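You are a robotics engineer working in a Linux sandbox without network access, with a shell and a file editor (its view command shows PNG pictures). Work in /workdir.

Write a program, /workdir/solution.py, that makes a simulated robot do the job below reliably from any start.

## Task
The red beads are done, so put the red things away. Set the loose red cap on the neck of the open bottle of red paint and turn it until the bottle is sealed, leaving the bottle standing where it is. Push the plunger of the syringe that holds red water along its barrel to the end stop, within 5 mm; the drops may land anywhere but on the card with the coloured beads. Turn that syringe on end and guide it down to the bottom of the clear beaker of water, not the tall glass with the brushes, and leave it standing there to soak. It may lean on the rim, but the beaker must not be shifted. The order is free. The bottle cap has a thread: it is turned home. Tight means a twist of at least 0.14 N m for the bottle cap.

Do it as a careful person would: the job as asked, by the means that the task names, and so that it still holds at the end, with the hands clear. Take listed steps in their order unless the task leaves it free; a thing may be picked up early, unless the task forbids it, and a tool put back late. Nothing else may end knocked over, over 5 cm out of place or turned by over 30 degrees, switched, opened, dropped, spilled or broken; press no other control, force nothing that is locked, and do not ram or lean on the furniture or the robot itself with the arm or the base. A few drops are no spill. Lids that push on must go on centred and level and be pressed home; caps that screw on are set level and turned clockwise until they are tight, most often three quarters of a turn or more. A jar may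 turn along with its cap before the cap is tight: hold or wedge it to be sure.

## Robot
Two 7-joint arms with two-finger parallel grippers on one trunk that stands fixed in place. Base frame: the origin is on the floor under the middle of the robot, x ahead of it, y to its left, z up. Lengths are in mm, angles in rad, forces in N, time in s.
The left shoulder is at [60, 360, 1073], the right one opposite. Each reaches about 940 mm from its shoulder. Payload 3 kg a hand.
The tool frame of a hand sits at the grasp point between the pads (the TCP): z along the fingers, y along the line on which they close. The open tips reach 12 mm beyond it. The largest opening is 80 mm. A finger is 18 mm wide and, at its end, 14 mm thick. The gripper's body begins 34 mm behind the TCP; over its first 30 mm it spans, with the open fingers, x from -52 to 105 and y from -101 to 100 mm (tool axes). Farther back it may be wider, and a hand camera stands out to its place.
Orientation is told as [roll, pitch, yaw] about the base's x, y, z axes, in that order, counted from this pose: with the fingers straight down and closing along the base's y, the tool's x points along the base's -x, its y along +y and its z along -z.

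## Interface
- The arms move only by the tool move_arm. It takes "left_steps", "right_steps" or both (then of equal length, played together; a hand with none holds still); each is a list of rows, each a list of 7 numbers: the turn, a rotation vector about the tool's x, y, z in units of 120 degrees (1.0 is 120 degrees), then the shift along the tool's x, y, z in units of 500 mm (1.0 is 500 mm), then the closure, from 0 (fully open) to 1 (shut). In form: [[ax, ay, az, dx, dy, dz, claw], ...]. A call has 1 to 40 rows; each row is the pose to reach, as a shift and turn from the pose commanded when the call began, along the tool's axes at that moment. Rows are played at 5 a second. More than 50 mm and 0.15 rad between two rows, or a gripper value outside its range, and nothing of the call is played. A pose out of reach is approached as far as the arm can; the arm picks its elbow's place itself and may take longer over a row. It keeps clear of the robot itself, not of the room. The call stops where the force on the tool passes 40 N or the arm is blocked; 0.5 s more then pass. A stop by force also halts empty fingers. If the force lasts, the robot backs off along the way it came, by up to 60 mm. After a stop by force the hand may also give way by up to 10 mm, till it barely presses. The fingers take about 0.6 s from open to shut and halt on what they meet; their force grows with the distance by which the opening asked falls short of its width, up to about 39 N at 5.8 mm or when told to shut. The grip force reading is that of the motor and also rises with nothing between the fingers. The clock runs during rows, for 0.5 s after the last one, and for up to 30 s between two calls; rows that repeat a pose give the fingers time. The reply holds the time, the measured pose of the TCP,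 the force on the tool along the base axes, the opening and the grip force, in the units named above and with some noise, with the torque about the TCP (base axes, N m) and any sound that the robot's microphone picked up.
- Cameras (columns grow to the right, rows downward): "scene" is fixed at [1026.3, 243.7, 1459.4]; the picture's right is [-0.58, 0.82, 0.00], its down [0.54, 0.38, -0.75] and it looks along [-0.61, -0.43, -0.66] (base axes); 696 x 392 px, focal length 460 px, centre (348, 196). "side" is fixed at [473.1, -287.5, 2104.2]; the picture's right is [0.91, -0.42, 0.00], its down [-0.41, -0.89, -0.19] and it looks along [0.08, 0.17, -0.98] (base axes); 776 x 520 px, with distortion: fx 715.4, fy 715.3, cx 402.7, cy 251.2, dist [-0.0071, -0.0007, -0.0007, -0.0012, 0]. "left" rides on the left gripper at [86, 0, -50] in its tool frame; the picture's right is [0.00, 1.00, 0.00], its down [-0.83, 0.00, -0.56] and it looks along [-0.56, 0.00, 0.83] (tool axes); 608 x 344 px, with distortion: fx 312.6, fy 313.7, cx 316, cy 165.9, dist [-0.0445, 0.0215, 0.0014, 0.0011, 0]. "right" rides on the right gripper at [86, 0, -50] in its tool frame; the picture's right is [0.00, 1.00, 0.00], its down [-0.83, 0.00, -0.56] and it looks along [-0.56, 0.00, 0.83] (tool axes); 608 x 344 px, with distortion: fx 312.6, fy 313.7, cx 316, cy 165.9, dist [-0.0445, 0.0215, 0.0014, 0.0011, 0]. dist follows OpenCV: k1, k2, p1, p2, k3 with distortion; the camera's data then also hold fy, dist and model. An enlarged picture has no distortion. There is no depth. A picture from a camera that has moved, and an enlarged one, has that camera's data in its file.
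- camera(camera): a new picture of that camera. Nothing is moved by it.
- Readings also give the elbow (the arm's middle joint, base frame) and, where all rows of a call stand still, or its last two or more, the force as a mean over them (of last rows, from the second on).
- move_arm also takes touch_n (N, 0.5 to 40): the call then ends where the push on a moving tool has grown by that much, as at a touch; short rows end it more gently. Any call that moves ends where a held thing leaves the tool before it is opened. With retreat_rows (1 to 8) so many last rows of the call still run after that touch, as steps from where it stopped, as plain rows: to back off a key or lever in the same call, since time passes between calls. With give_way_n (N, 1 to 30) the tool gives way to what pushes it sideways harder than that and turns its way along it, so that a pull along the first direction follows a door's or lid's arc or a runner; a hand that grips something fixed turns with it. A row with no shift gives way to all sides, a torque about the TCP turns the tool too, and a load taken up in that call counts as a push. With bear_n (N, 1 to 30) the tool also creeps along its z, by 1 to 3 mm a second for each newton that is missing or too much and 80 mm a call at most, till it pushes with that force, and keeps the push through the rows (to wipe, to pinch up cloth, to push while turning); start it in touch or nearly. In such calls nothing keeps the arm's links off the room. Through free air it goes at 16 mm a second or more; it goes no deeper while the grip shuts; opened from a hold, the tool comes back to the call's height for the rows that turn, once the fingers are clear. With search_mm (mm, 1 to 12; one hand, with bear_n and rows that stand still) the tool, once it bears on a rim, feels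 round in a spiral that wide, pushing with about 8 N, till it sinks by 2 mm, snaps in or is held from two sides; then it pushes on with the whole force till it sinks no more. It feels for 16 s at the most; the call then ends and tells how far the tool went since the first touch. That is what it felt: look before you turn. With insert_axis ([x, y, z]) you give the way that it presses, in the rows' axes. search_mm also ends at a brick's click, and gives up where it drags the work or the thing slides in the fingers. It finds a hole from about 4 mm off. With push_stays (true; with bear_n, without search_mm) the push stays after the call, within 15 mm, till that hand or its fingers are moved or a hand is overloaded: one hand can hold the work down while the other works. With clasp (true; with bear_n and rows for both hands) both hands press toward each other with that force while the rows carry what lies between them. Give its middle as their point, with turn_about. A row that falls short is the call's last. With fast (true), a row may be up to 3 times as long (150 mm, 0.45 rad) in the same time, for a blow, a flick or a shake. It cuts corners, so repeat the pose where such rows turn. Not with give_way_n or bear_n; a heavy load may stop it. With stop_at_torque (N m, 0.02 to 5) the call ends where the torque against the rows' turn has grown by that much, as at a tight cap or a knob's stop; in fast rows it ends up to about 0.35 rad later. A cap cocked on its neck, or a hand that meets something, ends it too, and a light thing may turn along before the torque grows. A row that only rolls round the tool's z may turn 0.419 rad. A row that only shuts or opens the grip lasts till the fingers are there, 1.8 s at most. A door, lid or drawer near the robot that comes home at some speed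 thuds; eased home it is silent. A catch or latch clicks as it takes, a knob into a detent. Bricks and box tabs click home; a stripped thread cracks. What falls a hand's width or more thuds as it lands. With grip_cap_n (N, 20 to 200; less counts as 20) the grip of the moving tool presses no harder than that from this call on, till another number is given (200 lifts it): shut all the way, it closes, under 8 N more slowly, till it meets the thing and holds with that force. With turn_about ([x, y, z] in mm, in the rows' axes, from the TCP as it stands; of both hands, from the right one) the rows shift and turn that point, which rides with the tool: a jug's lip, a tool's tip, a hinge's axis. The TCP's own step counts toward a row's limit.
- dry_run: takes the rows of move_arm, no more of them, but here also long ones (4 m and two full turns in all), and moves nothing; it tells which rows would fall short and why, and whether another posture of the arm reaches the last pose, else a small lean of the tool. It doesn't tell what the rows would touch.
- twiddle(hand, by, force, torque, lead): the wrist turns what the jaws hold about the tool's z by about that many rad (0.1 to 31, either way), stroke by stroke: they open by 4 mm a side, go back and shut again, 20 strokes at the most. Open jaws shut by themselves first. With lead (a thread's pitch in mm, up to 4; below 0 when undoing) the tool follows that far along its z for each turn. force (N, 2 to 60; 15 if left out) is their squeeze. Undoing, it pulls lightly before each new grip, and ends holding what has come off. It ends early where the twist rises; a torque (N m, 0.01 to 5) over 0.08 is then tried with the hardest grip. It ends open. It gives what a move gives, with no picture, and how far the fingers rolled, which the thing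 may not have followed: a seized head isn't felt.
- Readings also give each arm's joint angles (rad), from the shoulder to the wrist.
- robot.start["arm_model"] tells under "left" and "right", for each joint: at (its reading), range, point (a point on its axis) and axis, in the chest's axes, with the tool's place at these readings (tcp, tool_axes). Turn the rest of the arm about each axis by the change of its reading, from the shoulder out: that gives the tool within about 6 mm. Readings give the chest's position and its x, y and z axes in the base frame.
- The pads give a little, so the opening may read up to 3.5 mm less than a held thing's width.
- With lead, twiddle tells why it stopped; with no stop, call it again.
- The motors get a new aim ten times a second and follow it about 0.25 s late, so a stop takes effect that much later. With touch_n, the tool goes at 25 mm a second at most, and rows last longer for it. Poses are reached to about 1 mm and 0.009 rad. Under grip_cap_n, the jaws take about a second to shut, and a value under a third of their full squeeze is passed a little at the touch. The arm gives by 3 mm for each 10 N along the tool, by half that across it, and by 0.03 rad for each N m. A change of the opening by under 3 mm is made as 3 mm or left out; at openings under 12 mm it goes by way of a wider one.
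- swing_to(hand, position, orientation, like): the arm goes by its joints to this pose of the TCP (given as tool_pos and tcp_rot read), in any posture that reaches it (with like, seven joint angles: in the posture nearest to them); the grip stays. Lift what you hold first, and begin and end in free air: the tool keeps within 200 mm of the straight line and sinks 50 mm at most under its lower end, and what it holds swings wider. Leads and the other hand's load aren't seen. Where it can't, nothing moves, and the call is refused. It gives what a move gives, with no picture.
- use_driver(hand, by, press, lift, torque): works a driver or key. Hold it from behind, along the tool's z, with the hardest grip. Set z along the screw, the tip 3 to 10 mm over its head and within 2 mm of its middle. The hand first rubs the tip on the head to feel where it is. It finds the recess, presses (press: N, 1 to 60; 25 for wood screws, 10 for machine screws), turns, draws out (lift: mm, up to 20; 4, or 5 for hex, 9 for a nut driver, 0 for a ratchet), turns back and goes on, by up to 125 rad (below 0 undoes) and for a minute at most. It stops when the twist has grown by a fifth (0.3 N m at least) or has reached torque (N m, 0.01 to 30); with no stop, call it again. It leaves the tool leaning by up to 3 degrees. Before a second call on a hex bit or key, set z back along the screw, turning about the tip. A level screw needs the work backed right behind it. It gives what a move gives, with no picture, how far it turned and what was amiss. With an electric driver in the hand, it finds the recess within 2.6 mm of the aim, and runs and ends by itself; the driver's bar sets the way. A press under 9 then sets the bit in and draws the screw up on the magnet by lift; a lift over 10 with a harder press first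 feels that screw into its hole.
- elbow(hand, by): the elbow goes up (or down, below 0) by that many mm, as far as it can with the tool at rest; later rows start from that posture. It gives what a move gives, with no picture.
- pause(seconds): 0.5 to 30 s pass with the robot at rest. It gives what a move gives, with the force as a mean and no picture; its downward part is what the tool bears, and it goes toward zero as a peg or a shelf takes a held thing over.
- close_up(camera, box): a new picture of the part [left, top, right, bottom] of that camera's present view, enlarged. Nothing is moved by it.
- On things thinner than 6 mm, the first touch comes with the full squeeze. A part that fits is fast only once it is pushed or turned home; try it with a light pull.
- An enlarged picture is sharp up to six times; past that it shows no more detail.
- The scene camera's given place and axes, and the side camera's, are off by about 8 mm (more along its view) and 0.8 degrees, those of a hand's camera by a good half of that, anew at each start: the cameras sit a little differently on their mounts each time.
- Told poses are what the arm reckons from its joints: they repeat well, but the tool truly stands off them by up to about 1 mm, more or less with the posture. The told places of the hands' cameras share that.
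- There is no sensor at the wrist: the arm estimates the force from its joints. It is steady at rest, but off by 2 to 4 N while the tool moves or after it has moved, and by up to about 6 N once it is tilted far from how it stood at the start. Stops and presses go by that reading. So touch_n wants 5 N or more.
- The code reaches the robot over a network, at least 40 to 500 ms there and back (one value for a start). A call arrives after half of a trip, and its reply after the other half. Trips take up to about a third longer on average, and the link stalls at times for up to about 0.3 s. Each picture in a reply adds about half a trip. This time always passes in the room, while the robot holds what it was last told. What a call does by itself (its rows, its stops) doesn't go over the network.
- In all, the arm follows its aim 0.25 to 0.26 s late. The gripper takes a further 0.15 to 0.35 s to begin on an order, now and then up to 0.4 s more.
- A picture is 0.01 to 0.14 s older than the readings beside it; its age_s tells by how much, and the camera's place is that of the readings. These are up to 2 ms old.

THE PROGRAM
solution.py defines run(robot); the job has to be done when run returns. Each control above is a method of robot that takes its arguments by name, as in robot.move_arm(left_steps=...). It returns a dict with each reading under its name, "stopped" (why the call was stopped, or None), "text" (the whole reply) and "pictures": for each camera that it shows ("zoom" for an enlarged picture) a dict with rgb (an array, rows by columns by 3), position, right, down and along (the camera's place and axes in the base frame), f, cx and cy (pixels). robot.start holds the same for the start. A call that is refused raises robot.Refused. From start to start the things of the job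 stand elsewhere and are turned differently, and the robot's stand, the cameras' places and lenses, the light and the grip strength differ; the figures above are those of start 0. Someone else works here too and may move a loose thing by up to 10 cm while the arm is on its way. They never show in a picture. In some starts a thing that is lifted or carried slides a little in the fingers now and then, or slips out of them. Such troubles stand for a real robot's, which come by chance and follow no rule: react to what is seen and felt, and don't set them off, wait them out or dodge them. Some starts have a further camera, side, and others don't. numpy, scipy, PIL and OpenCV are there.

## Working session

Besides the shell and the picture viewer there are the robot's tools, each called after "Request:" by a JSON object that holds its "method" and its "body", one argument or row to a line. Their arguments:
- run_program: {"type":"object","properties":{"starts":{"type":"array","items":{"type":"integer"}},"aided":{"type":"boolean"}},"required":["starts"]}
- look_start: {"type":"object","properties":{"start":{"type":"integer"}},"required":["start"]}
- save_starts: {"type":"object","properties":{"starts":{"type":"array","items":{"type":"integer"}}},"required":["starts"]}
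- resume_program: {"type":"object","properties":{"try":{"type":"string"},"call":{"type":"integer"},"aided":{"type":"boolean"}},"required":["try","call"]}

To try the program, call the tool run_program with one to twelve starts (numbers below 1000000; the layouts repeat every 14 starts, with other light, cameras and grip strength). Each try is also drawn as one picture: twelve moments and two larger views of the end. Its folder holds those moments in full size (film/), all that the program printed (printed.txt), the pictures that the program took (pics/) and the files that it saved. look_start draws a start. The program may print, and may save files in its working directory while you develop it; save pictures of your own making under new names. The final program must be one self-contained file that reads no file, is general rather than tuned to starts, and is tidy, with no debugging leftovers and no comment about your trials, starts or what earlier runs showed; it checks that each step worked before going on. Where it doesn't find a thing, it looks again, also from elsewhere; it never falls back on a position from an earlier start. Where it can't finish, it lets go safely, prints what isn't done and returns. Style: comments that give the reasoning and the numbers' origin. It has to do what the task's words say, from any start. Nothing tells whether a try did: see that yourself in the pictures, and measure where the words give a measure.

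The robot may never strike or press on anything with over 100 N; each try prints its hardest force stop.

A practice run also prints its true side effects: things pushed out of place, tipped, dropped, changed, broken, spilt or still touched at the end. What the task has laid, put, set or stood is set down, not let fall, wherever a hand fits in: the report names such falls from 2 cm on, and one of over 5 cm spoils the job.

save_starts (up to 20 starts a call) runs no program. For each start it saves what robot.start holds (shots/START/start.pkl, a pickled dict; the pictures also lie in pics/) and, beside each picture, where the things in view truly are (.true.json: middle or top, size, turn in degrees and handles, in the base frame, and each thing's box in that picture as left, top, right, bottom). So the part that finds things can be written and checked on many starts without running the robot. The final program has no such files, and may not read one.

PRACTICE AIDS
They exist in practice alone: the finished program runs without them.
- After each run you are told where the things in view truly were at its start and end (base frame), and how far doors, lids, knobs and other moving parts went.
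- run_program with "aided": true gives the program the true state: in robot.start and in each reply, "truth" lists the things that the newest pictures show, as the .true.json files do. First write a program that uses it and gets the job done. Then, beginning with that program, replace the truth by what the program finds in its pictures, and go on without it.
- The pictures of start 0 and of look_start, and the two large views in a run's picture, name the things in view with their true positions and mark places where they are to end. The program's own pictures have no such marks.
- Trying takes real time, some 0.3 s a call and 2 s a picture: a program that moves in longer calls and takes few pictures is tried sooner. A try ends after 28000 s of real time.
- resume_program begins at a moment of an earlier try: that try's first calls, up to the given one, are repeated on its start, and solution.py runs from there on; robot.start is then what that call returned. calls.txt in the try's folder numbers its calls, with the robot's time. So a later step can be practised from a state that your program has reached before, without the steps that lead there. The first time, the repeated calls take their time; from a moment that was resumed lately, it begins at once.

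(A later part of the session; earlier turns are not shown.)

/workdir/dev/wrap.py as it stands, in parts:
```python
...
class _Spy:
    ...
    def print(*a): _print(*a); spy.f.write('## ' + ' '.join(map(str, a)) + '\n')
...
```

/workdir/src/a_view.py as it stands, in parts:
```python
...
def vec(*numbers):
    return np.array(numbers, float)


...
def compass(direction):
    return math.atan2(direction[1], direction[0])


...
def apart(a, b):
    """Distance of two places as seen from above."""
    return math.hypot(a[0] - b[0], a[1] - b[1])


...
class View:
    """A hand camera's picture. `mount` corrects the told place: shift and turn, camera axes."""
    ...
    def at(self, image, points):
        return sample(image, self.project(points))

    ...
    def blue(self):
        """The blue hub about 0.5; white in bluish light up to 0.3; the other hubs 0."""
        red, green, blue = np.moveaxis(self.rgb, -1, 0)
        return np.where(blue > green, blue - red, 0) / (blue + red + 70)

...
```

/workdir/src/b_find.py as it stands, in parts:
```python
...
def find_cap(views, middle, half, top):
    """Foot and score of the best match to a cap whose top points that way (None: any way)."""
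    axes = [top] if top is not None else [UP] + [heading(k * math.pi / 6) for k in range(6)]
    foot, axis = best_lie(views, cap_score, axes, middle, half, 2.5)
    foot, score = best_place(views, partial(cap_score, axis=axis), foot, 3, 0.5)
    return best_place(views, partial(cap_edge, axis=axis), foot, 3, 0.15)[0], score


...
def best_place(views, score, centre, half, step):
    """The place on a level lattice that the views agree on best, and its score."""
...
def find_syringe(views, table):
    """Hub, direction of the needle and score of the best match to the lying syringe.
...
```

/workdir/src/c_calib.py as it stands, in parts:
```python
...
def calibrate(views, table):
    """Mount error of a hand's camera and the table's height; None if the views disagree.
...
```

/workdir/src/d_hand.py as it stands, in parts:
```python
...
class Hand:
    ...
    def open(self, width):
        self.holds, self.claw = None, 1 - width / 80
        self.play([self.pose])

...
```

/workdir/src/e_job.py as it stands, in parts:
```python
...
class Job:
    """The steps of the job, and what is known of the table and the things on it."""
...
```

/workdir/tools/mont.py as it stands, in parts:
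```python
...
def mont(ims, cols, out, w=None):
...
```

View /workdir/view/a.png

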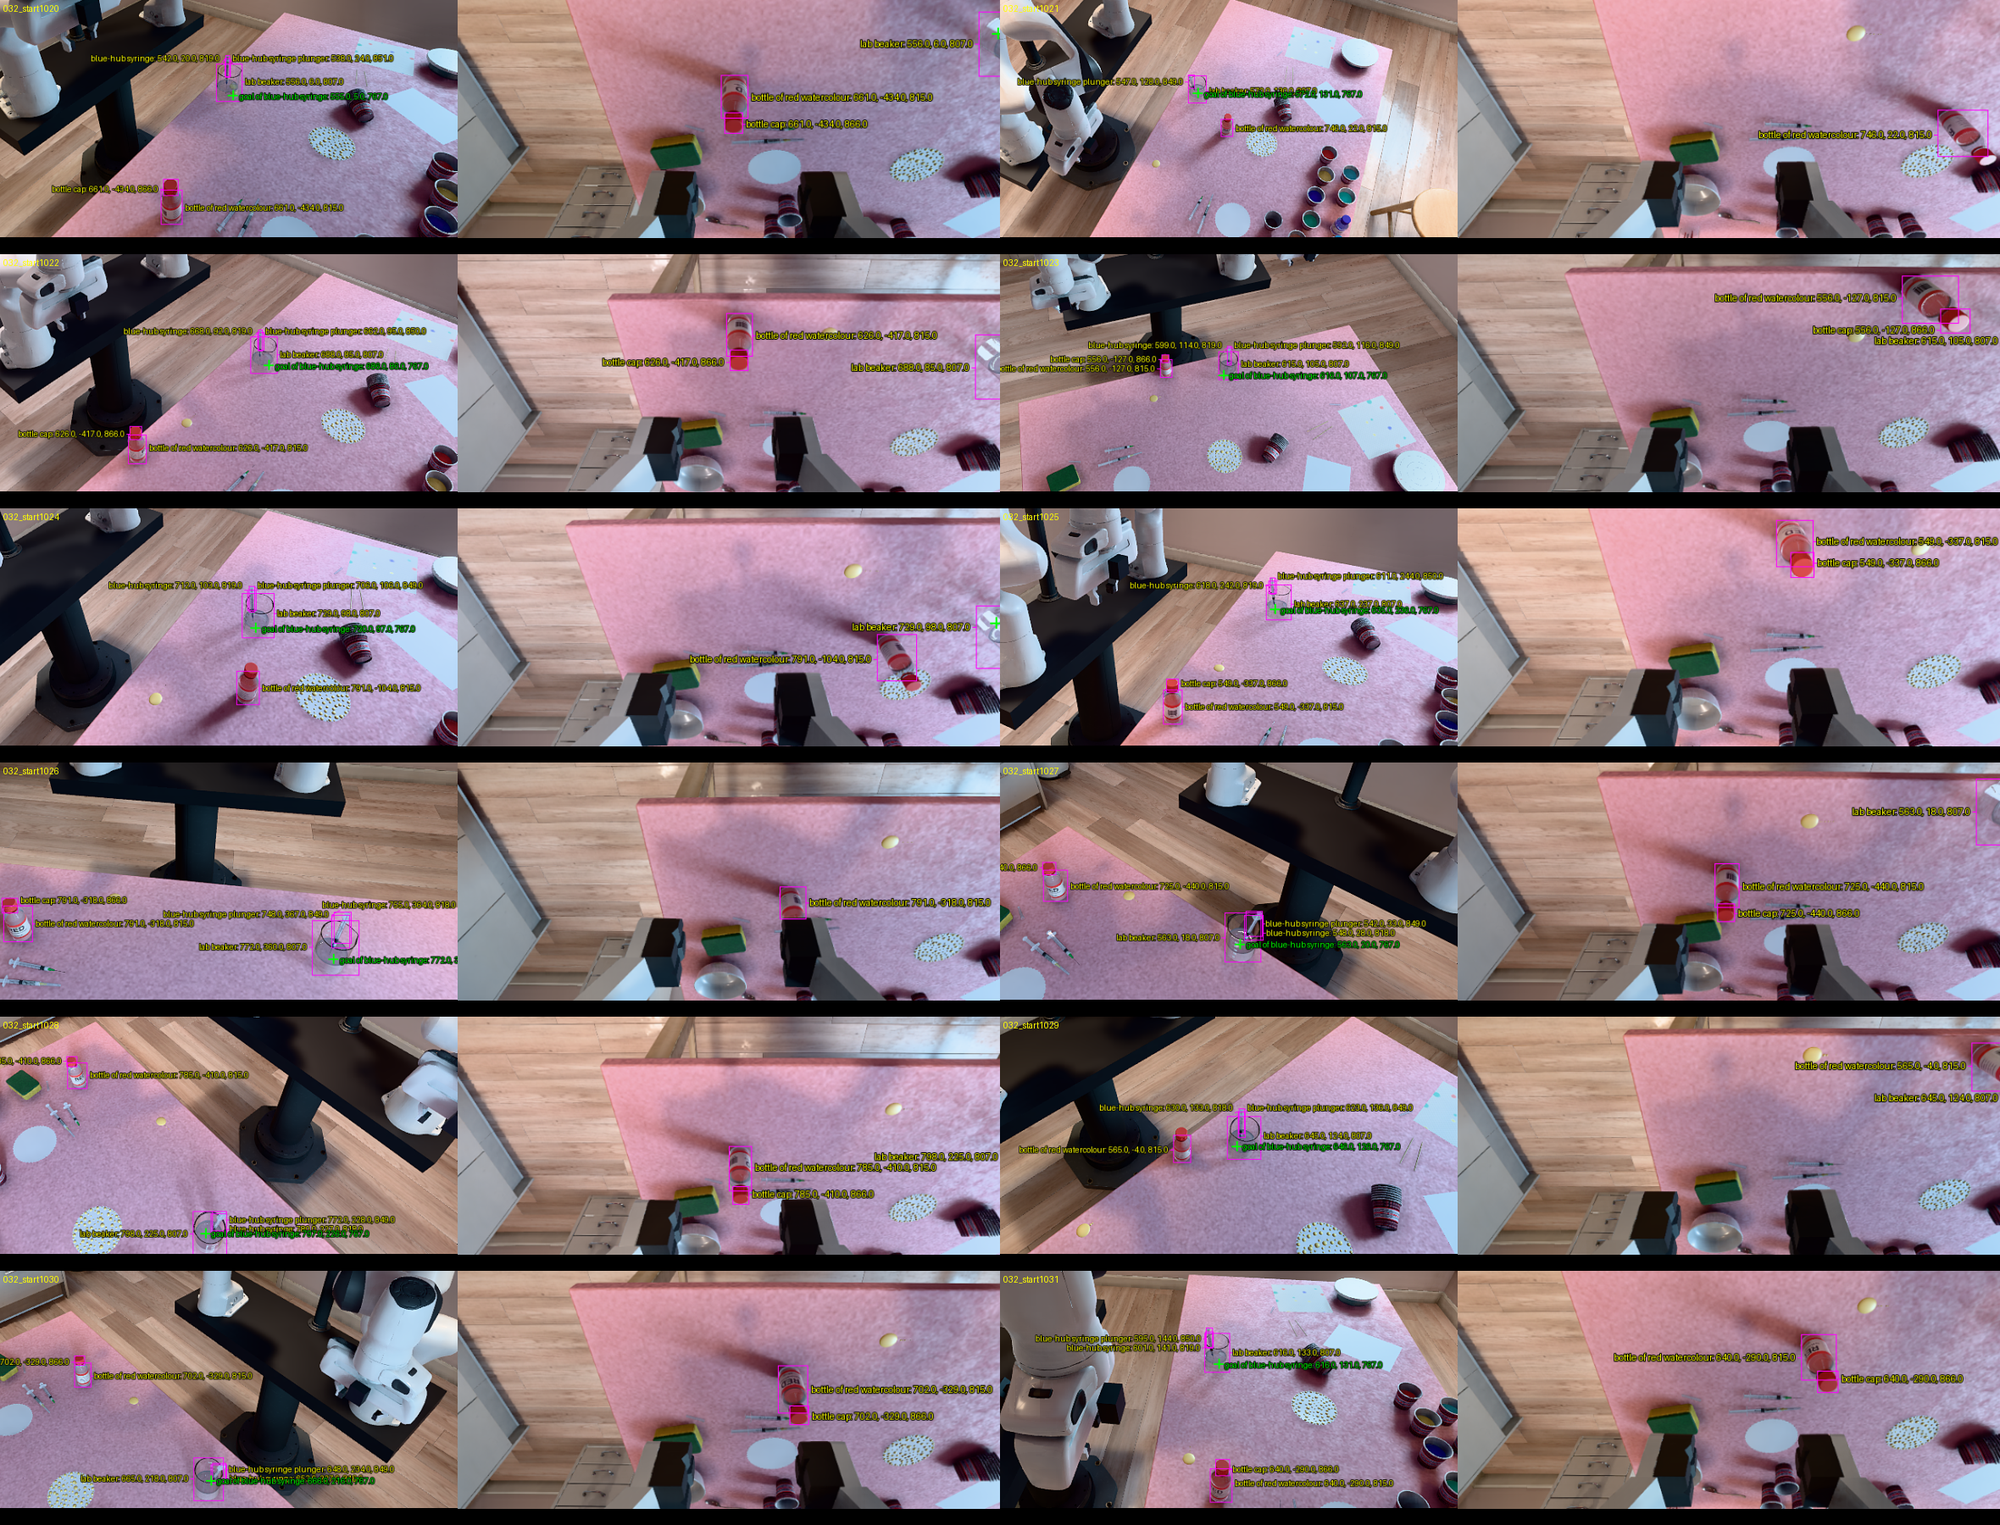

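```bash
cd /workdir && sed -n 60,140p runs/032_start1030/calls.txt | tr '\n' ';'; echo; cat runs/032_start1030/printed.txt; ls runs/032_start1030/film; ls runs/032_start1030/pics | tr '\n' ' '
```

```text
60 89.1 s move_arm;61 90.0 s move_arm;62 90.8 s move_arm;63 91.7 s move_arm;64 93.5 s move_arm;65 101.4 s move_arm;66 103.3 s move_arm;67 103.5 s camera;68 104.5 s move_arm;69 105.4 s move_arm;70 106.3 s move_arm;71 107.2 s move_arm;72 108.0 s move_arm;73 109.0 s move_arm;74 109.9 s move_arm;75 111.0 s move_arm;76 111.2 s camera;77 112.4 s move_arm;78 112.5 s camera;79 113.8 s move_arm;80 114.0 s camera;81 115.2 s move_arm;82 115.3 s camera;83 116.5 s move_arm;84 116.7 s camera;85 117.9 s move_arm;86 118.2 s camera;87 119.3 s move_arm;88 119.5 s camera;89 120.7 s move_arm;90 120.9 s camera;91 122.1 s move_arm;92 122.3 s camera;93 123.4 s move_arm;94 123.6 s camera;95 124.8 s move_arm;96 125.7 s move_arm;97 126.6 s move_arm;98 127.5 s move_arm;99 128.4 s move_arm;100 129.3 s move_arm;101 130.4 s move_arm;102 130.6 s camera;103 131.8 s move_arm;104 131.9 s camera;105 133.1 s move_arm;106 133.3 s camera;107 134.3 s move_arm;108 135.4 s move_arm;109 135.6 s camera;110 136.8 s move_arm;111 137.0 s camera;112 138.3 s move_arm;113 138.4 s camera;114 139.6 s move_arm;115 139.8 s camera;116 141.0 s move_arm;117 141.2 s camera;118 142.4 s move_arm;119 142.6 s camera;120 143.8 s move_arm;121 143.9 s camera;122 145.1 s move_arm;123 145.3 s camera;124 146.5 s move_arm;125 146.7 s camera;126 147.8 s move_arm;127 148.0 s camera;128 149.2 s move_arm;129 149.4 s camera;130 150.6 s move_arm;131 150.8 s camera;132 152.0 s move_arm;133 152.1 s camera;134 153.1 s move_arm;135 154.0 s move_arm;136 154.9 s move_arm;137 155.8 s move_arm;138 156.7 s move_arm;139 157.6 s move_arm;140 159.2 s move_arm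;
The cap is tight after 260 degrees.
The plunger meets its stop -0.2 mm from where it is due.
00_0s.png
01_16s.png
02_32s.png
03_52s.png
04_69s.png
05_86s.png
06_114s.png
07_134s.png
08_159s.png
09_189s.png
10_222s.png
11_250s.png
000_left.json 000_left.png 000_right.json 000_right.png 000_scene.json 000_scene.png 000_side.json 000_side.png 004_left.json 004_left.png 007_left.json 007_left.png 009_left.json 009_left.png 012_left.json 012_left.png 015_left.json 015_left.png 019_right.json 019_right.png 021_right.json 021_right.png 024_right.json 024_right.png 026_right.json 026_right.png 029_right.json 029_right.png 033_right.json 033_right.png 037_right.json 037_right.png 042_right.json 042_right.png 047_right.json 047_right.png 050_right.json 050_right.png 054_right.json 054_right.png 069_right.json 069_right.png 073_right.json 073_right.png 084_right.json 084_right.png 094_right.json 094_right.png 096_right.json 096_right.png 099_right.json 099_right.png 101_right.json 101_right.png 103_right.json 103_right.png 105_right.json 105_right.png 107_right.json 107_right.png 110_right.json 110_right.png 112_right.json 112_right.png 114_right.json 114_right.png 123_right.json 123_right.png 125_right.json 125_right.png 127_right.json 127_right.png 131_right.json 131_right.png 133_right.json 133_right.png 135_right.json 135_right.png 137_right.json 137_right.png 139_right.json 139_right.png 142_right.json 142_right.png 144_right.json 144_right.png 146_right.json 146_right.png 148_right.json 148_right.png 150_right.json 150_right.png 152_right.json 152_right.png 155_right.json 155_right.png 157_right.json 157_right.png 170_right.json 170_right.png 171_right.json 171_right.png 172_right.json 172_right.png 177_right.json 177_right.png 182_right.json 182_right.png 185_right.json 185_right.png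 196_right.json 196_right.png 202_right.json 202_right.png 217_left.json 217_left.png 219_left.json 219_left.png 226_left.json 226_left.png 
```

View /workdir/runs/032_start1030/film.png

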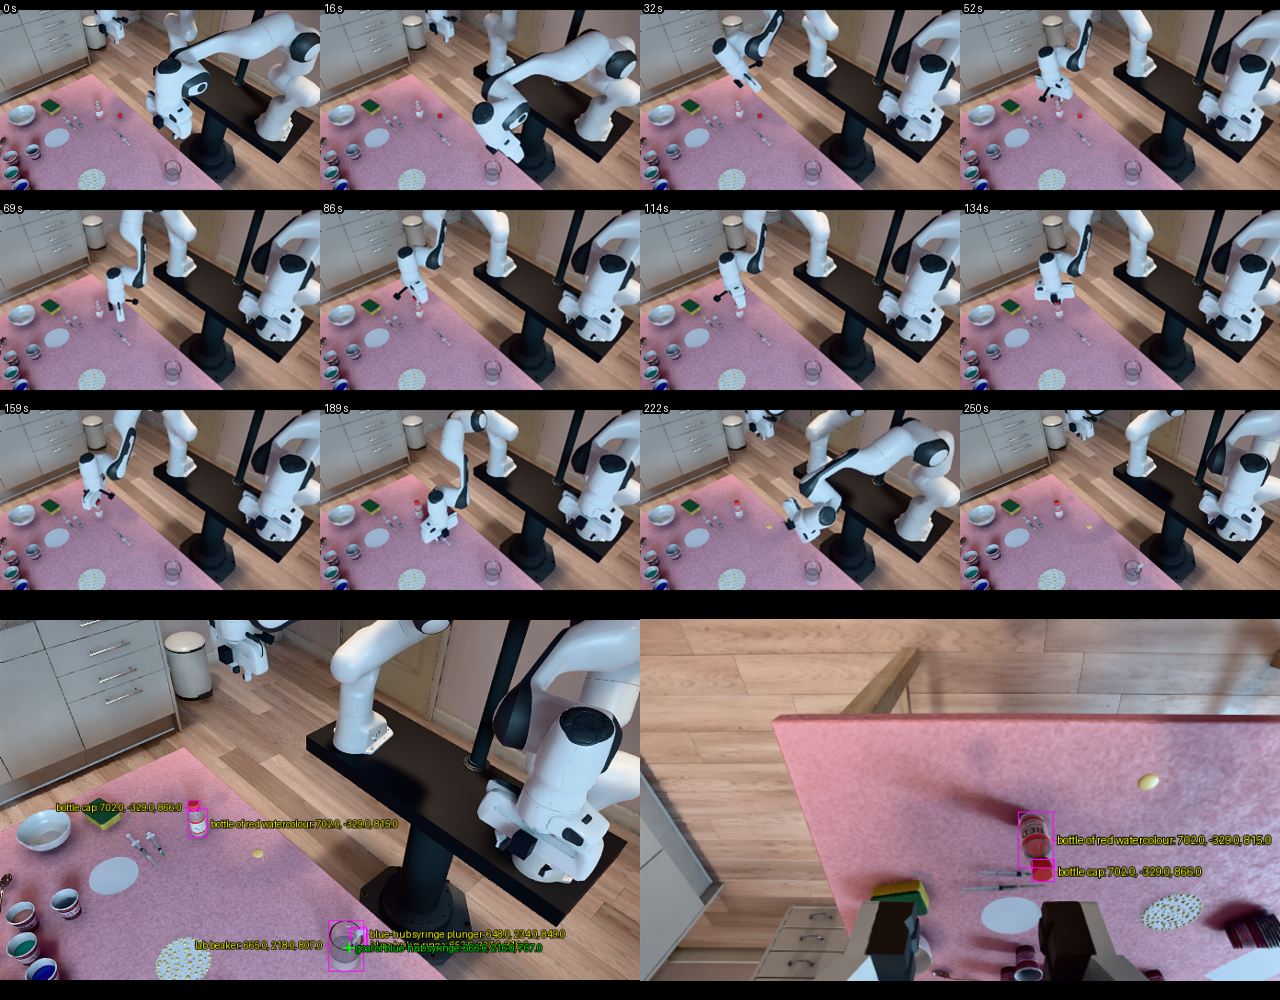

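View /workdir/runs/032_start1031/film.png

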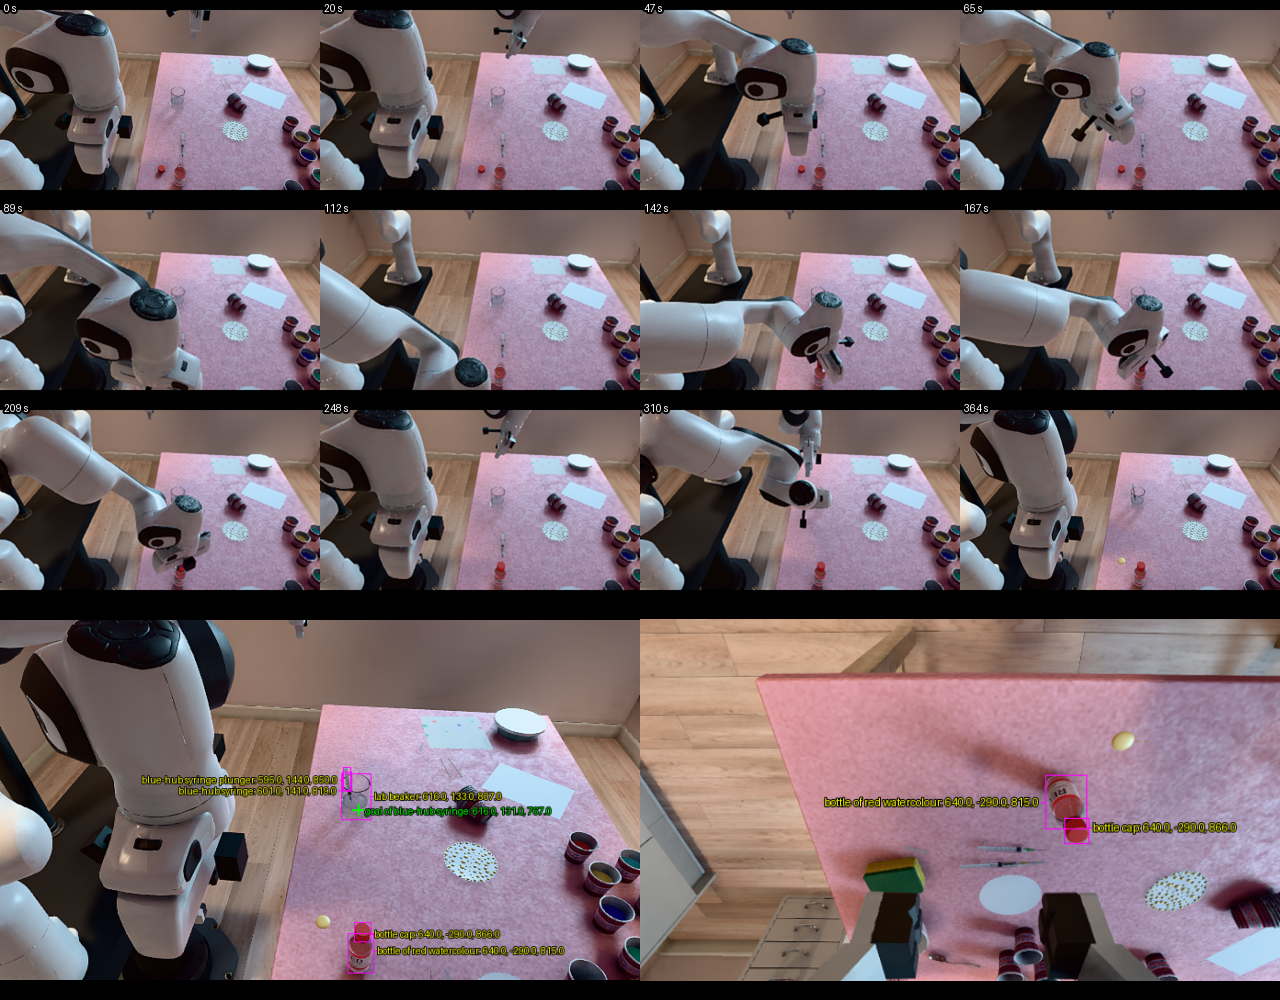

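```bash
cd /workdir && sed -n 125,215p runs/032_start1031/calls.txt | tr '\n' ';'; echo; ls runs/032_start1031/pics/*.png | xargs -n1 basename | tr '\n' ' '; cat runs/032_start1031/pics/000_left.json; ls tools
```

```text
125 182.6 s camera;126 184.0 s move_arm;127 184.4 s camera;128 185.8 s move_arm;129 186.1 s camera;130 187.5 s move_arm;131 187.8 s camera;132 189.2 s move_arm;133 189.7 s camera;134 191.2 s move_arm;135 191.4 s camera;136 192.8 s move_arm;137 193.1 s camera;138 194.5 s move_arm;139 194.8 s camera;140 196.2 s move_arm;141 196.4 s camera;142 197.8 s move_arm;143 198.1 s camera;144 199.6 s move_arm;145 199.9 s camera;146 201.2 s move_arm;147 201.5 s camera;148 202.7 s move_arm;149 203.6 s move_arm;150 204.6 s move_arm;151 205.6 s move_arm;152 206.7 s move_arm;153 207.7 s move_arm;154 209.5 s move_arm;155 210.9 s move_arm;156 213.1 s move_arm;157 214.4 s move_arm;158 215.6 s move_arm;159 215.9 s camera;160 216.3 s camera;161 216.8 s camera;162 218.1 s move_arm;163 220.5 s move_arm;164 222.7 s move_arm;165 223.0 s camera;166 225.5 s move_arm;167 225.8 s camera;168 229.8 s move_arm;169 230.1 s camera;170 233.5 s move_arm;171 235.3 s move_arm;172 235.6 s camera;173 238.1 s move_arm;174 238.4 s camera;175 241.7 s move_arm;176 242.0 s camera;177 244.5 s move_arm;178 244.9 s camera;179 248.1 s move_arm;180 248.4 s camera;181 250.5 s move_arm;182 252.3 s move_arm;183 252.6 s camera;184 255.2 s move_arm;185 255.5 s camera;186 258.0 s move_arm;187 258.3 s camera;188 260.8 s move_arm;189 261.1 s camera;190 264.3 s move_arm;191 264.6 s camera;192 266.8 s move_arm;193 276.8 s move_arm;194 277.1 s camera;195 279.6 s move_arm;196 280.0 s camera;197 282.5 s move_arm;198 283.9 s move_arm;199 284.9 s move_arm;200 285.2 s camera;201 286.6 s move_arm;202 288.2 s move_arm;203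 288.5 s camera;204 289.9 s move_arm;205 291.0 s move_arm;206 293.7 s move_arm;207 294.7 s move_arm;208 295.8 s move_arm;209 296.8 s move_arm;210 298.4 s move_arm;211 300.2 s move_arm;212 302.2 s move_arm;213 302.6 s camera;214 304.4 s move_arm;215 307.8 s move_arm;
000_left.png 000_right.png 000_scene.png 000_side.png 005_left.png 007_left.png 010_left.png 012_left.png 015_left.png 019_right.png 021_right.png 024_right.png 026_right.png 029_right.png 033_right.png 037_right.png 042_right.png 047_right.png 052_right.png 077_right.png 080_right.png 084_right.png 097_right.png 101_right.png 112_right.png 120_right.png 122_right.png 124_right.png 126_right.png 128_right.png 130_right.png 133_right.png 135_right.png 137_right.png 139_right.png 141_right.png 144_right.png 146_right.png 148_right.png 150_right.png 152_right.png 154_right.png 157_right.png 159_right.png 161_right.png 163_right.png 165_right.png 167_right.png 170_right.png 172_right.png 174_right.png 187_right.png 188_right.png 189_right.png 194_right.png 196_right.png 198_right.png 202_left.png 204_left.png 206_left.png 208_left.png 211_left.png 214_right.png 216_right.png 218_right.png 220_right.png 223_right.png 227_right.png 229_right.png 233_right.png 236_right.png 247_right.png 254_right.png 268_left.png 270_left.png 277_left.png {"position": [572.0, 124.5, 1223.4], "right": [-0.0022, 1.0, 0.0008], "down": [0.8273, 0.0014, 0.5617], "along": [0.5617, 0.0019, -0.8273], "f": 312.6, "cx": 316.0, "cy": 165.9, "fy": 313.7, "dist": [-0.0445, 0.0215, 0.0014, 0.0011, 0], "model": "radial", "age_s": 0.028}ed.py
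ends.py
ev.py
lg
lint.py
m.py
mont.py
shots.py
summ.py
```

```bash
cd /workdir && cat tools/mont.py && python3 - <<'E'
import sys,numpy as np
sys.path.insert(0,'tools'); from mont import mont
from PIL import Image
ims=[np.array(Image.open(f'runs/032_start1031/pics/{k}_right.png').convert('RGB')) for k in (194,196,198,227,229,233)]
mont(ims,3,'view/a.png',w=1824)
E
```

```text
import pickle, sys, numpy as np
from PIL import Image, ImageDraw
def mont(ims, cols, out, w=None):
    W=max(i.shape[1] for i in ims); H=max(i.shape[0] for i in ims)
    rows=(len(ims)+cols-1)//cols
    M=np.zeros((rows*H,cols*W,3),np.uint8)
    for k,i in enumerate(ims):
        r,c=divmod(k,cols); M[r*H:r*H+i.shape[0],c*W:c*W+i.shape[1]]=i
    im=Image.fromarray(M)
    if w: im=im.resize((w,int(w*M.shape[0]/M.shape[1])),Image.LANCZOS)
    im.save(out)
if __name__=='__main__':
    for cam in ['scene','side','left','right']:
        for a,b in [(0,6),(6,14)]:
            ims=[pickle.load(open(f'shots/{s}/start.pkl','rb'))['pictures'][cam]['rgb'] for s in range(a,b)]
            mont(ims,3,f'view/m_{cam}_{a}.png')
```

View /workdir/view/a.png

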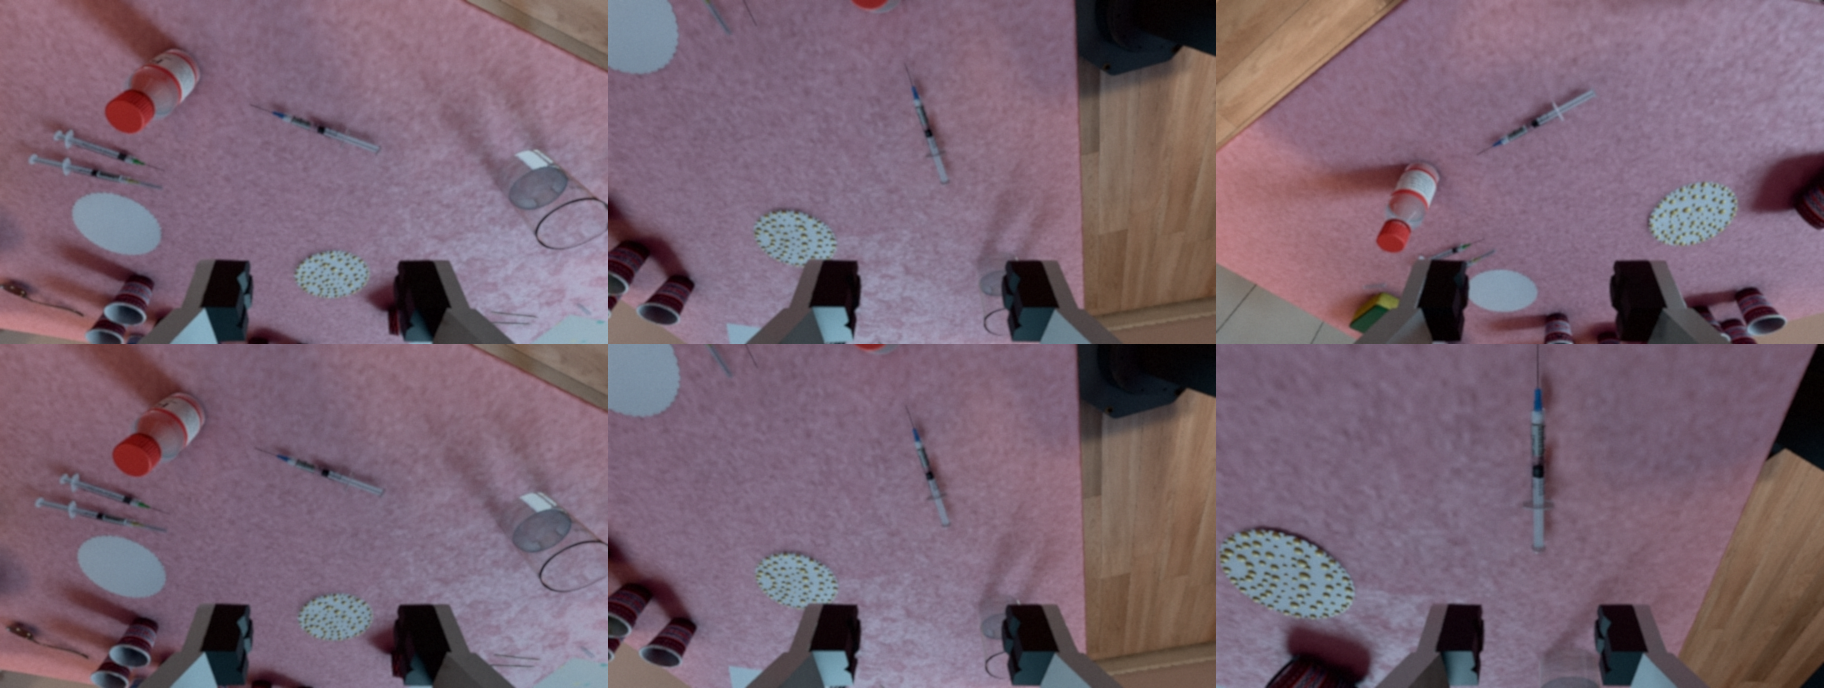

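```bash
cd /workdir && cat > tools/syr.py <<'E'
"""Scores of the syringe in the pictures of runs."""
import sys,glob,json,re,os,numpy as np,pickle
sys.path.insert(0,'.')
import importlib
S=importlib.import_module(os.environ.get('MOD','solution'))
from PIL import Image
def load(p,mount):
    d=json.load(open(p[:-4]+'.json')); d['rgb']=np.array(Image.open(p).convert('RGB'))
    return S.View(d,mount)
def mounts(run):
    c=run+'/mounts.pkl'
    if os.path.exists(c): return pickle.load(open(c,'rb'))
    out={}
    for side in('left','right'):
        ps=sorted(glob.glob(f'{run}/pics/*_{side}.png'))[1:6]
        r=S.calibrate([load(p,np.zeros(6)) for p in ps],760.)
        m,l=r
        out[side]=m+(l-760)*S.vec(0,-0.56,0.83,0,0,0)
    pickle.dump(out,open(c,'wb')); return out
if __name__=='__main__':
    run=sys.argv[1]; M=mounts(run)
    for k in sys.argv[2:]:
        p=glob.glob(f'{run}/pics/{int(k):03d}_*.png')[0]; side=p.split('_')[-1][:-4]
        v=load(p,M[side]); hub,nd,sc=S.find_syringe([v],760.)
        print(k,side,None if hub is None else hub.round(1),None if nd is None else round(np.degrees(S.compass(nd)),1),round(float(sc),2),'max blue',v.blue.max().round(2),'mean',v.rgb.mean().round())
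        if hub is not None:
            print('   ',v.at(v.blue,hub+np.arange(-12,13,2.)[:,None]*nd).round(2))
E
python3 tools/syr.py runs/032_start1031 5 7 10 12 15 19 21 24 26 29 194 196 198 214 216 218 220 223 227 229 233 236
```

```text
5 left None None 0.0 max blue 0.29 mean 152.0
7 left None None 0.0 max blue 0.22 mean 133.0
10 left None None 0.0 max blue 0.3 mean 159.0
12 left None None 0.0 max blue 0.29 mean 140.0
15 left None None 0.0 max blue 0.23 mean 143.0
19 right None None 0.0 max blue 0.24 mean 107.0
21 right [ 650.  -177.2  765.5] -91.4 0.43 max blue 0.39 mean 103.0
    [0.09 0.1  0.12 0.18 0.28 0.31 0.31 0.27 0.23 0.21 0.14 0.07 0.02]
24 right [ 650.3 -178.7  765.5] -91.6 0.6 max blue 0.37 mean 99.0
    [ 0.09  0.11  0.13  0.21  0.32  0.36  0.33  0.3   0.28  0.22  0.08  0.
 -0.02]
26 right [ 650.2 -179.6  765.5] -91.9 0.63 max blue 0.45 mean 108.0
    [ 0.11  0.12  0.15  0.19  0.31  0.37  0.33  0.3   0.27  0.16  0.03 -0.02
 -0.02]
29 right [ 649.9 -177.8  765.5] -91.1 0.58 max blue 0.39 mean 105.0
    [ 0.09  0.1   0.13  0.18  0.31  0.39  0.36  0.31  0.28  0.24  0.11 -0.01
 -0.03]
194 right [ 649.9 -178.6  765.5] -91.6 0.49 max blue 0.38 mean 118.0
    [ 0.07  0.09  0.12  0.17  0.29  0.37  0.32  0.26  0.25  0.17  0.06 -0.
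 -0.02]
196 right [ 650.2 -178.1  765.5] -90.7 0.59 max blue 0.38 mean 108.0
    [ 0.09  0.11  0.14  0.21  0.35  0.38  0.36  0.3   0.29  0.24  0.13  0.03
 -0.01]
198 right None None 0.0 max blue 0.3 mean 119.0
214 right None None 0.0 max blue 0.25 mean 114.0
216 right None None 0.0 max blue 0.3 mean 103.0
218 right None None 0.0 max blue 0.32 mean 113.0
220 right [ 650.5 -179.5  765.5] -91.9 0.5 max blue 0.36 mean 113.0
    [ 0.1   0.12  0.13  0.16  0.28  0.34  0.29  0.27  0.24  0.12  0.02 -0.01
 -0.02]
223 right [ 650.1 -178.   765.5] -91.6 0.48 max blue 0.33 mean 104.0
    [ 0.09  0.1   0.12  0.18  0.31  0.32  0.3   0.28  0.26  0.23  0.1   0.
 -0.03]
227 right [ 650.  -177.7  765.5] -91.1 0.43 max blue 0.36 mean 110.0
    [ 0.06  0.08  0.1   0.14  0.21  0.33  0.35  0.27  0.25  0.22  0.12  0.02
 -0.01]
229 right [ 650.3 -178.7  765.5] -91.1 0.6 max blue 0.41 mean 108.0
    [ 0.1   0.12  0.15  0.24  0.38  0.38  0.34  0.3   0.28  0.25  0.11  0.01
 -0.01]
233 right [ 650.2 -179.2  765.5] -91.6 1.07 max blue 0.57 mean 103.0
    [ 0.12  0.14  0.18  0.37  0.56  0.56  0.53  0.49  0.51  0.4   0.05 -0.02
 -0.02]
236 right [ 650.6 -179.7  765.5] -89.6 1.26 max blue 0.63 mean 111.0
    [ 0.12  0.15  0.18  0.6   0.6   0.59  0.58  0.47  0.43  0.43  0.01 -0.
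 -0.  ]
```

```bash
cd /workdir && ls runs | sed 's/.*_start//' | sort -n | uniq | tr '\n' ' '; echo; ls runs | wc -l; nproc; ls shots | sort -n | tr '\n' ' '; ls shots/0 shots/0/pics; python3 -c "
import json;d=json.load(open('shots/0/pics/000_scene.true.json'));print(json.dumps(d)[:1200])"; ls runs | sed 's/_start.*//' | uniq -c | tr '\n' ';'
```

```text
0 1 2 3 4 5 6 7 8 9 10 12 21 23 26 27 30 31 32 33 34 35 36 37 38 39 40 41 42 43 44 45 46 47 48 51 53 54 55 56 62 63 67 68 69 70 71 76 77 1008 1009 1010 1011 1012 1013 1014 1015 1016 1017 1018 1019 1020 1021 1022 1023 1024 1025 1026 1027 1028 1029 1030 1031 
131
2
0 1 2 3 4 5 6 7 8 9 10 11 12 13 14 15 16 17 18 19 shots/0:
pics
start.pkl

shots/0/pics:
000_left.json
000_left.png
000_left.true.json
000_right.json
000_right.png
000_right.true.json
000_scene.json
000_scene.png
000_scene.true.json
000_side.json
000_side.png
000_side.true.json
{"time_s": 0.0, "things": [{"name": "bottle of red watercolour", "centre": [626.0, -417.0, 815.0], "size": [42.0, 42.0, 110.0], "yaw": 133.0, "tilt": 0, "foot_top_z": [760.0, 870.0], "box": [192, 183, 220, 232]}, {"name": "blue-hub syringe plunger", "centre": [750.0, -44.0, 767.0], "handles": [[750.0, -8.0, 767.0]], "moves": "slides", "axis": [0.0, 1.0, 0.02], "now": 30.6, "shut_open": [0.0, 53.0], "box": [287, 348, 327, 380]}, {"name": "blue-hub syringe", "centre": [750.0, -106.0, 765.0], "size": [24.0, 13.0, 112.0], "yaw": 0.0, "tilt": 91, "foot_top_z": [758.0, 773.0], "box": [256, 328, 308, 368]}, {"name": "lab beaker", "centre": [688.0, 85.0, 807.0], "size": [75.0, 71.0, 95.0], "yaw": 160.0, "tilt": 0, "foot_top_z": [760.0, 855.0], "box": [374, 327, 426, 392]}, {"name": "bottle cap", "centre": [670.0, -200.0, 768.0], "size": [28.0, 28.0, 16.0], "yaw": -90.0, "tilt": 0, "foot_top_z":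 [760.0, 776.0], "box": [262, 277, 278, 294]}]}
      1 002;      1 003;      1 004;      1 005;      1 006;      1 007;      1 008;      1 009;     12 010;      4 011;      4 012;      1 013;      1 014;      1 015;      6 016;      1 017;      4 018;      4 019;      1 020;     12 021;      8 022;      8 023;      8 024;      7 025;      1 026;      6 027;      1 028;      3 029;     12 030;      6 031;     12 032;
```

```bash
cd /workdir && cat > tools/margins.py <<'E'
"""Survey margins of all things over one run per start number."""
import sys,glob,json,os,numpy as np,pickle
sys.path.insert(0,'tools'); sys.path.insert(0,'.')
from syr import S,load,mounts
from multiprocessing import Pool
def truth(layout):
    T={}
    for f in glob.glob(f'shots/{layout}/pics/*.true.json'):
        for t in json.load(open(f))['things']: T[t['name']]=np.array(t['centre'])
    out={}
    for n,k in (('bottle','bottle of red watercolour'),('beaker','lab beaker'),('cap','bottle cap'),('syringe','blue-hub syringe')):
        if k in T: out[n]=T[k][:2]+(np.array([0,-23.]) if n=='syringe' else 0)
    return out
def runs():
    R={}
    for r in sorted(glob.glob('runs/*_start*')):
        if int(r[5:8])<19: continue
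        if len(glob.glob(r+'/pics/*_left.png'))>=6 and len(glob.glob(r+'/pics/*_right.png'))>=6: R[int(r.split('start')[1])]=r
    return sorted(R.items())
def survey(run):
    M=mounts(run)
    return [load(p,M[s]) for s in('left','right') for p in sorted(glob.glob(f'{run}/pics/*_{s}.png'))[1:6]]
def one(a):
    st,run=a
    try: V=survey(run)
    except Exception as e: return f'{st} {run} fail {e!r}'
    T=truth(st%14); area=(S.vec(700,0,760),(270,600)); s=f'{st:5d} {run[5:8]}'
    hub,nd,sc=S.find_syringe(V,760.)
    per=[S.find_syringe([v],760.) for v in V]
    good=sorted([round(float(p[2]),2) for p in per if p[0] is not None and S.apart(p[0],T['syringe'])<8],reverse=True)
    bad=max([0]+[p[2] for p in per if p[0] is not None and S.apart(p[0],T['syringe'])>=8])
    s+=f' syr {good} bad {bad:.2f} |'
    p,sc=S.find_cap(V,*area,S.UP); s+=f' cap {sc:.2f} ({S.apart(p,T["cap"]):.0f})'
    for n,f in S.Job.SCORES.items():
        p,_=S.best_place(V,f,*area,2.5); p,sc=S.best_place(V,f,p,3,.5); s+=f' {n} {sc:.2f} ({S.apart(p,T[n]):.0f})'
    s+=f' mean {np.mean([v.rgb.mean() for v in V[:5]]):.0f} {np.mean([v.rgb.mean() for v in V[5:]]):.0f}'
    return s
if __name__=='__main__':
    with Pool(2) as P:
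        for l in P.imap(one,runs()): print(l,flush=True)
E
OMP_NUM_THREADS=1 timeout 570 python3 tools/margins.py 2>&1 | tee view/margins.txt
```

```text
   10 019 syr [1.0, 0.94, 0.85, 0.67, 0.09] bad 0.00 | cap 0.82 (0) bottle 0.71 (2) beaker 0.82 (1) mean 145 132
   21 019 syr [0.84, 0.65, 0.59, 0.58, 0.56, 0.28] bad 0.00 | cap 0.88 (1) bottle 0.69 (1) beaker 0.83 (2) mean 154 126
   27 019 syr [0.95, 0.93, 0.84, 0.57, 0.07] bad 0.00 | cap 0.81 (1) bottle 0.66 (1) beaker 0.76 (4) mean 181 135
   30 019 syr [1.18, 1.03, 0.88, 0.75, 0.53] bad 0.00 | cap 0.78 (1) bottle 0.78 (2) beaker 0.70 (1) mean 157 152
   31 022 syr [0.78, 0.71, 0.56, 0.1] bad 0.00 | cap 0.83 (2) bottle 0.75 (2) beaker 0.83 (2) mean 141 145
   32 022 syr [0.65, 0.58, 0.14, 0.03] bad 0.00 | cap 0.81 (0) bottle 0.80 (1) beaker 0.59 (2) mean 177 127
   33 022 syr [0.77, 0.67, 0.55, 0.49, 0.11] bad 0.00 | cap 0.81 (1) bottle 0.70 (0) beaker 0.64 (2) mean 158 141
   34 022 syr [0.97, 0.7, 0.63, 0.45, 0.43] bad 0.00 | cap 0.83 (0) bottle 0.71 (0) beaker 0.74 (2) mean 148 145
   35 021 syr [0.86, 0.78, 0.54, 0.49] bad 0.00 | cap 0.82 (1) bottle 0.79 (1) beaker 0.83 (2) mean 150 133
   36 023 syr [1.13, 0.98, 0.92, 0.76, 0.6] bad 0.00 | cap 0.87 (2) bottle 0.87 (2) beaker 0.89 (2) mean 182 144
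   37 023 syr [1.2, 1.1, 1.0, 0.87, 0.56] bad 0.00 | cap 0.84 (1) bottle 0.79 (1) beaker 0.83 (1) mean 165 127
   38 021 syr [0.95, 0.89, 0.72, 0.54, 0.05] bad 0.00 | cap 0.86 (1) bottle 0.53 (2) beaker 0.81 (1) mean 157 145
   39 021 syr [0.76, 0.7, 0.61, 0.41, 0.12] bad 0.00 | cap 0.68 (2) bottle 0.85 (2) beaker 0.84 (4) mean 177 151
   40 021 syr [1.2, 1.11, 0.97, 0.86, 0.65] bad 0.30 | cap 0.87 (0) bottle 0.81 (0) beaker 0.65 (2) mean 144 135
   41 022 syr [0.87, 0.84, 0.7, 0.36, 0.1] bad 0.00 | cap 0.85 (0) bottle 0.69 (0) beaker 0.76 (3) mean 175 155
   42 023 syr [0.91, 0.68, 0.51] bad 0.10 | cap 0.77 (1) bottle 0.80 (0) beaker 0.77 (2) mean 159 132
   43 023 syr [1.17, 1.07, 0.93, 0.73, 0.61] bad 0.00 | cap 0.85 (1) bottle 0.70 (1) beaker 0.84 (2) mean 196 155
   44 025 syr [1.04, 0.94, 0.79, 0.67, 0.48] bad 0.00 | cap 0.89 (0) bottle 0.78 (1) beaker 0.67 (2) mean 147 111
   45 023 syr [0.77, 0.76, 0.61, 0.37] bad 0.00 | cap 0.71 (1) bottle 0.76 (2) beaker 0.83 (2) mean 163 145
   46 025 syr [0.73, 0.5, 0.44] bad 0.00 | cap 0.79 (0) bottle 0.73 (2) beaker 0.69 (2) mean 161 158
   47 027 syr [0.84, 0.8, 0.72, 0.5, 0.44, 0.16] bad 0.00 | cap 0.87 (1) bottle 0.71 (3) beaker 0.76 (1) mean 137 135
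   48 024 syr [0.71, 0.43, 0.37] bad 0.00 | cap 0.85 (1) bottle 0.70 (2) beaker 0.72 (3) mean 176 125
   51 029 syr [1.12, 0.99, 0.99, 0.84, 0.52] bad 0.00 | cap 0.86 (1) bottle 0.76 (0) beaker 0.80 (2) mean 144 131
   53 027 syr [0.78, 0.76, 0.64, 0.51, 0.42, 0.27, 0.06] bad 0.19 | cap 0.84 (2) bottle 0.84 (3) beaker 0.83 (1) mean 157 132
   54 027 syr [1.01, 0.99, 0.93, 0.76, 0.46] bad 0.00 | cap 0.81 (0) bottle 0.80 (2) beaker 0.66 (2) mean 179 145
   55 024 syr [0.94, 0.93, 0.81, 0.69, 0.07] bad 0.00 | cap 0.79 (1) bottle 0.60 (0) beaker 0.72 (2) mean 162 151
   56 027 syr [0.75, 0.47, 0.42] bad 0.00 | cap 0.77 (1) bottle 0.78 (2) beaker 0.76 (1) mean 155 134
   62 025 syr [0.94, 0.54, 0.53, 0.43, 0.12] bad 0.00 | cap 0.67 (2) bottle 0.71 (2) beaker 0.74 (3) mean 170 169
   63 029 syr [0.67, 0.46, 0.45, 0.39] bad 0.00 | cap 0.87 (1) bottle 0.78 (1) beaker 0.86 (1) mean 157 142
   67 029 syr [0.9, 0.85, 0.63, 0.43, 0.37] bad 0.00 | cap 0.84 (0) bottle 0.86 (2) beaker 0.84 (2) mean 180 136
   68 031 syr [1.13, 1.05, 1.05, 0.84, 0.66] bad 0.10 | cap 0.86 (1) bottle 0.81 (0) beaker 0.66 (1) mean 151 119
   69 031 syr [0.76, 0.69, 0.52] bad 0.00 | cap 0.82 (1) bottle 0.56 (4) beaker 0.75 (4) mean 164 146
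   70 031 syr [0.89, 0.56, 0.51, 0.43] bad 0.00 | cap 0.78 (1) bottle 0.79 (1) beaker 0.76 (1) mean 140 134
   71 031 syr [1.1, 0.98, 0.86, 0.73, 0.48] bad 0.00 | cap 0.88 (1) bottle 0.69 (1) beaker 0.84 (2) mean 152 143
   76 031 syr [1.07, 0.82, 0.68, 0.48] bad 0.00 | cap 0.83 (1) bottle 0.71 (1) beaker 0.74 (2) mean 144 141
   77 031 syr [0.79, 0.7, 0.51, 0.35] bad 0.00 | cap 0.90 (1) bottle 0.77 (1) beaker 0.83 (4) mean 138 121
 1008 030 syr [0.9, 0.78, 0.57, 0.56, 0.56, 0.28] bad 0.10 | cap 0.82 (1) bottle 0.79 (0) beaker 0.79 (2) mean 191 165
 1009 030 syr [1.12, 1.01, 0.88, 0.71, 0.55] bad 0.00 | cap 0.78 (1) bottle 0.70 (1) beaker 0.77 (2) mean 165 139
 1010 030 syr [0.92, 0.89, 0.75, 0.66] bad 0.00 | cap 0.82 (0) bottle 0.75 (1) beaker 0.61 (1) mean 175 143
 1011 030 syr [0.98, 0.92, 0.79, 0.49, 0.14] bad 0.00 | cap 0.81 (1) bottle 0.77 (1) beaker 0.86 (2) mean 154 133
 1012 030 syr [0.64, 0.1, 0.07] bad 0.00 | cap 0.73 (1) bottle 0.71 (2) beaker 0.65 (2) mean 169 151
 1013 030 syr [0.74, 0.61, 0.49, 0.07] bad 0.00 | cap 0.85 (2) bottle 0.70 (3) beaker 0.57 (2) mean 157 143
 1014 030 syr [1.03, 0.78, 0.6, 0.48, 0.37, 0.35] bad 0.13 | cap 0.85 (0) bottle 0.71 (1) beaker 0.74 (4) mean 143 141
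 1015 030 syr [0.56, 0.39, 0.32] bad 0.00 | cap 0.78 (2) bottle 0.77 (3) beaker 0.86 (4) mean 150 132
 1016 030 syr [0.9, 0.9, 0.73, 0.66] bad 0.00 | cap 0.86 (1) bottle 0.84 (1) beaker 0.88 (3) mean 145 166
 1017 030 syr [1.05, 0.96, 0.87, 0.8, 0.51] bad 0.00 | cap 0.85 (1) bottle 0.76 (0) beaker 0.83 (2) mean 136 115
 1018 030 syr [0.82, 0.81, 0.68, 0.38, 0.1] bad 0.00 | cap 0.84 (1) bottle 0.53 (2) beaker 0.84 (2) mean 174 163
 1019 030 syr [0.64, 0.5, 0.4, 0.3, 0.1] bad 0.00 | cap 0.84 (1) bottle 0.84 (0) beaker 0.84 (2) mean 152 139
 1020 032 syr [1.11, 1.1, 1.01, 0.74, 0.6] bad 0.00 | cap 0.85 (2) bottle 0.81 (1) beaker 0.65 (1) mean 154 132
 1021 032 syr [0.87, 0.81, 0.7, 0.5] bad 0.00 | cap 0.83 (0) bottle 0.64 (0) beaker 0.78 (2) mean 180 150
 1022 032 syr [0.52, 0.46, 0.04] bad 0.00 | cap 0.77 (1) bottle 0.77 (2) beaker 0.70 (2) mean 167 140
 1023 032 syr [0.93, 0.92, 0.74, 0.66] bad 0.32 | cap 0.88 (1) bottle 0.70 (0) beaker 0.80 (3) mean 159 148
 1024 032 syr [0.79, 0.7, 0.61, 0.47] bad 0.00 | cap 0.78 (1) bottle 0.76 (0) beaker 0.68 (2) mean 137 149
 1025 032 syr [0.74, 0.72, 0.54, 0.1] bad 0.00 | cap 0.81 (1) bottle 0.76 (1) beaker 0.79 (2) mean 171 168
 1026 032 syr [0.79, 0.63, 0.48, 0.26, 0.16, 0.12] bad 0.00 | cap 0.73 (1) bottle 0.81 (1) beaker 0.67 (2) mean 150 146
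 1027 032 syr [0.79, 0.78, 0.62, 0.32, 0.08] bad 0.00 | cap 0.90 (1) bottle 0.71 (2) beaker 0.74 (2) mean 147 132
 1028 032 syr [0.84, 0.53, 0.43] bad 0.00 | cap 0.84 (1) bottle 0.71 (1) beaker 0.67 (1) mean 179 155
 1029 032 syr [1.0, 0.78, 0.66, 0.59, 0.53, 0.5] bad 0.00 | cap 0.85 (1) bottle 0.78 (1) beaker 0.85 (4) mean 151 146
 1030 032 syr [1.04, 1.0, 0.86, 0.75, 0.53, 0.34] bad 0.37 | cap 0.91 (1) bottle 0.86 (0) beaker 0.89 (3) mean 151 137
 1031 032 syr [0.63, 0.6, 0.58, 0.43] bad 0.00 | cap 0.84 (0) bottle 0.65 (0) beaker 0.86 (1) mean 146 105
```

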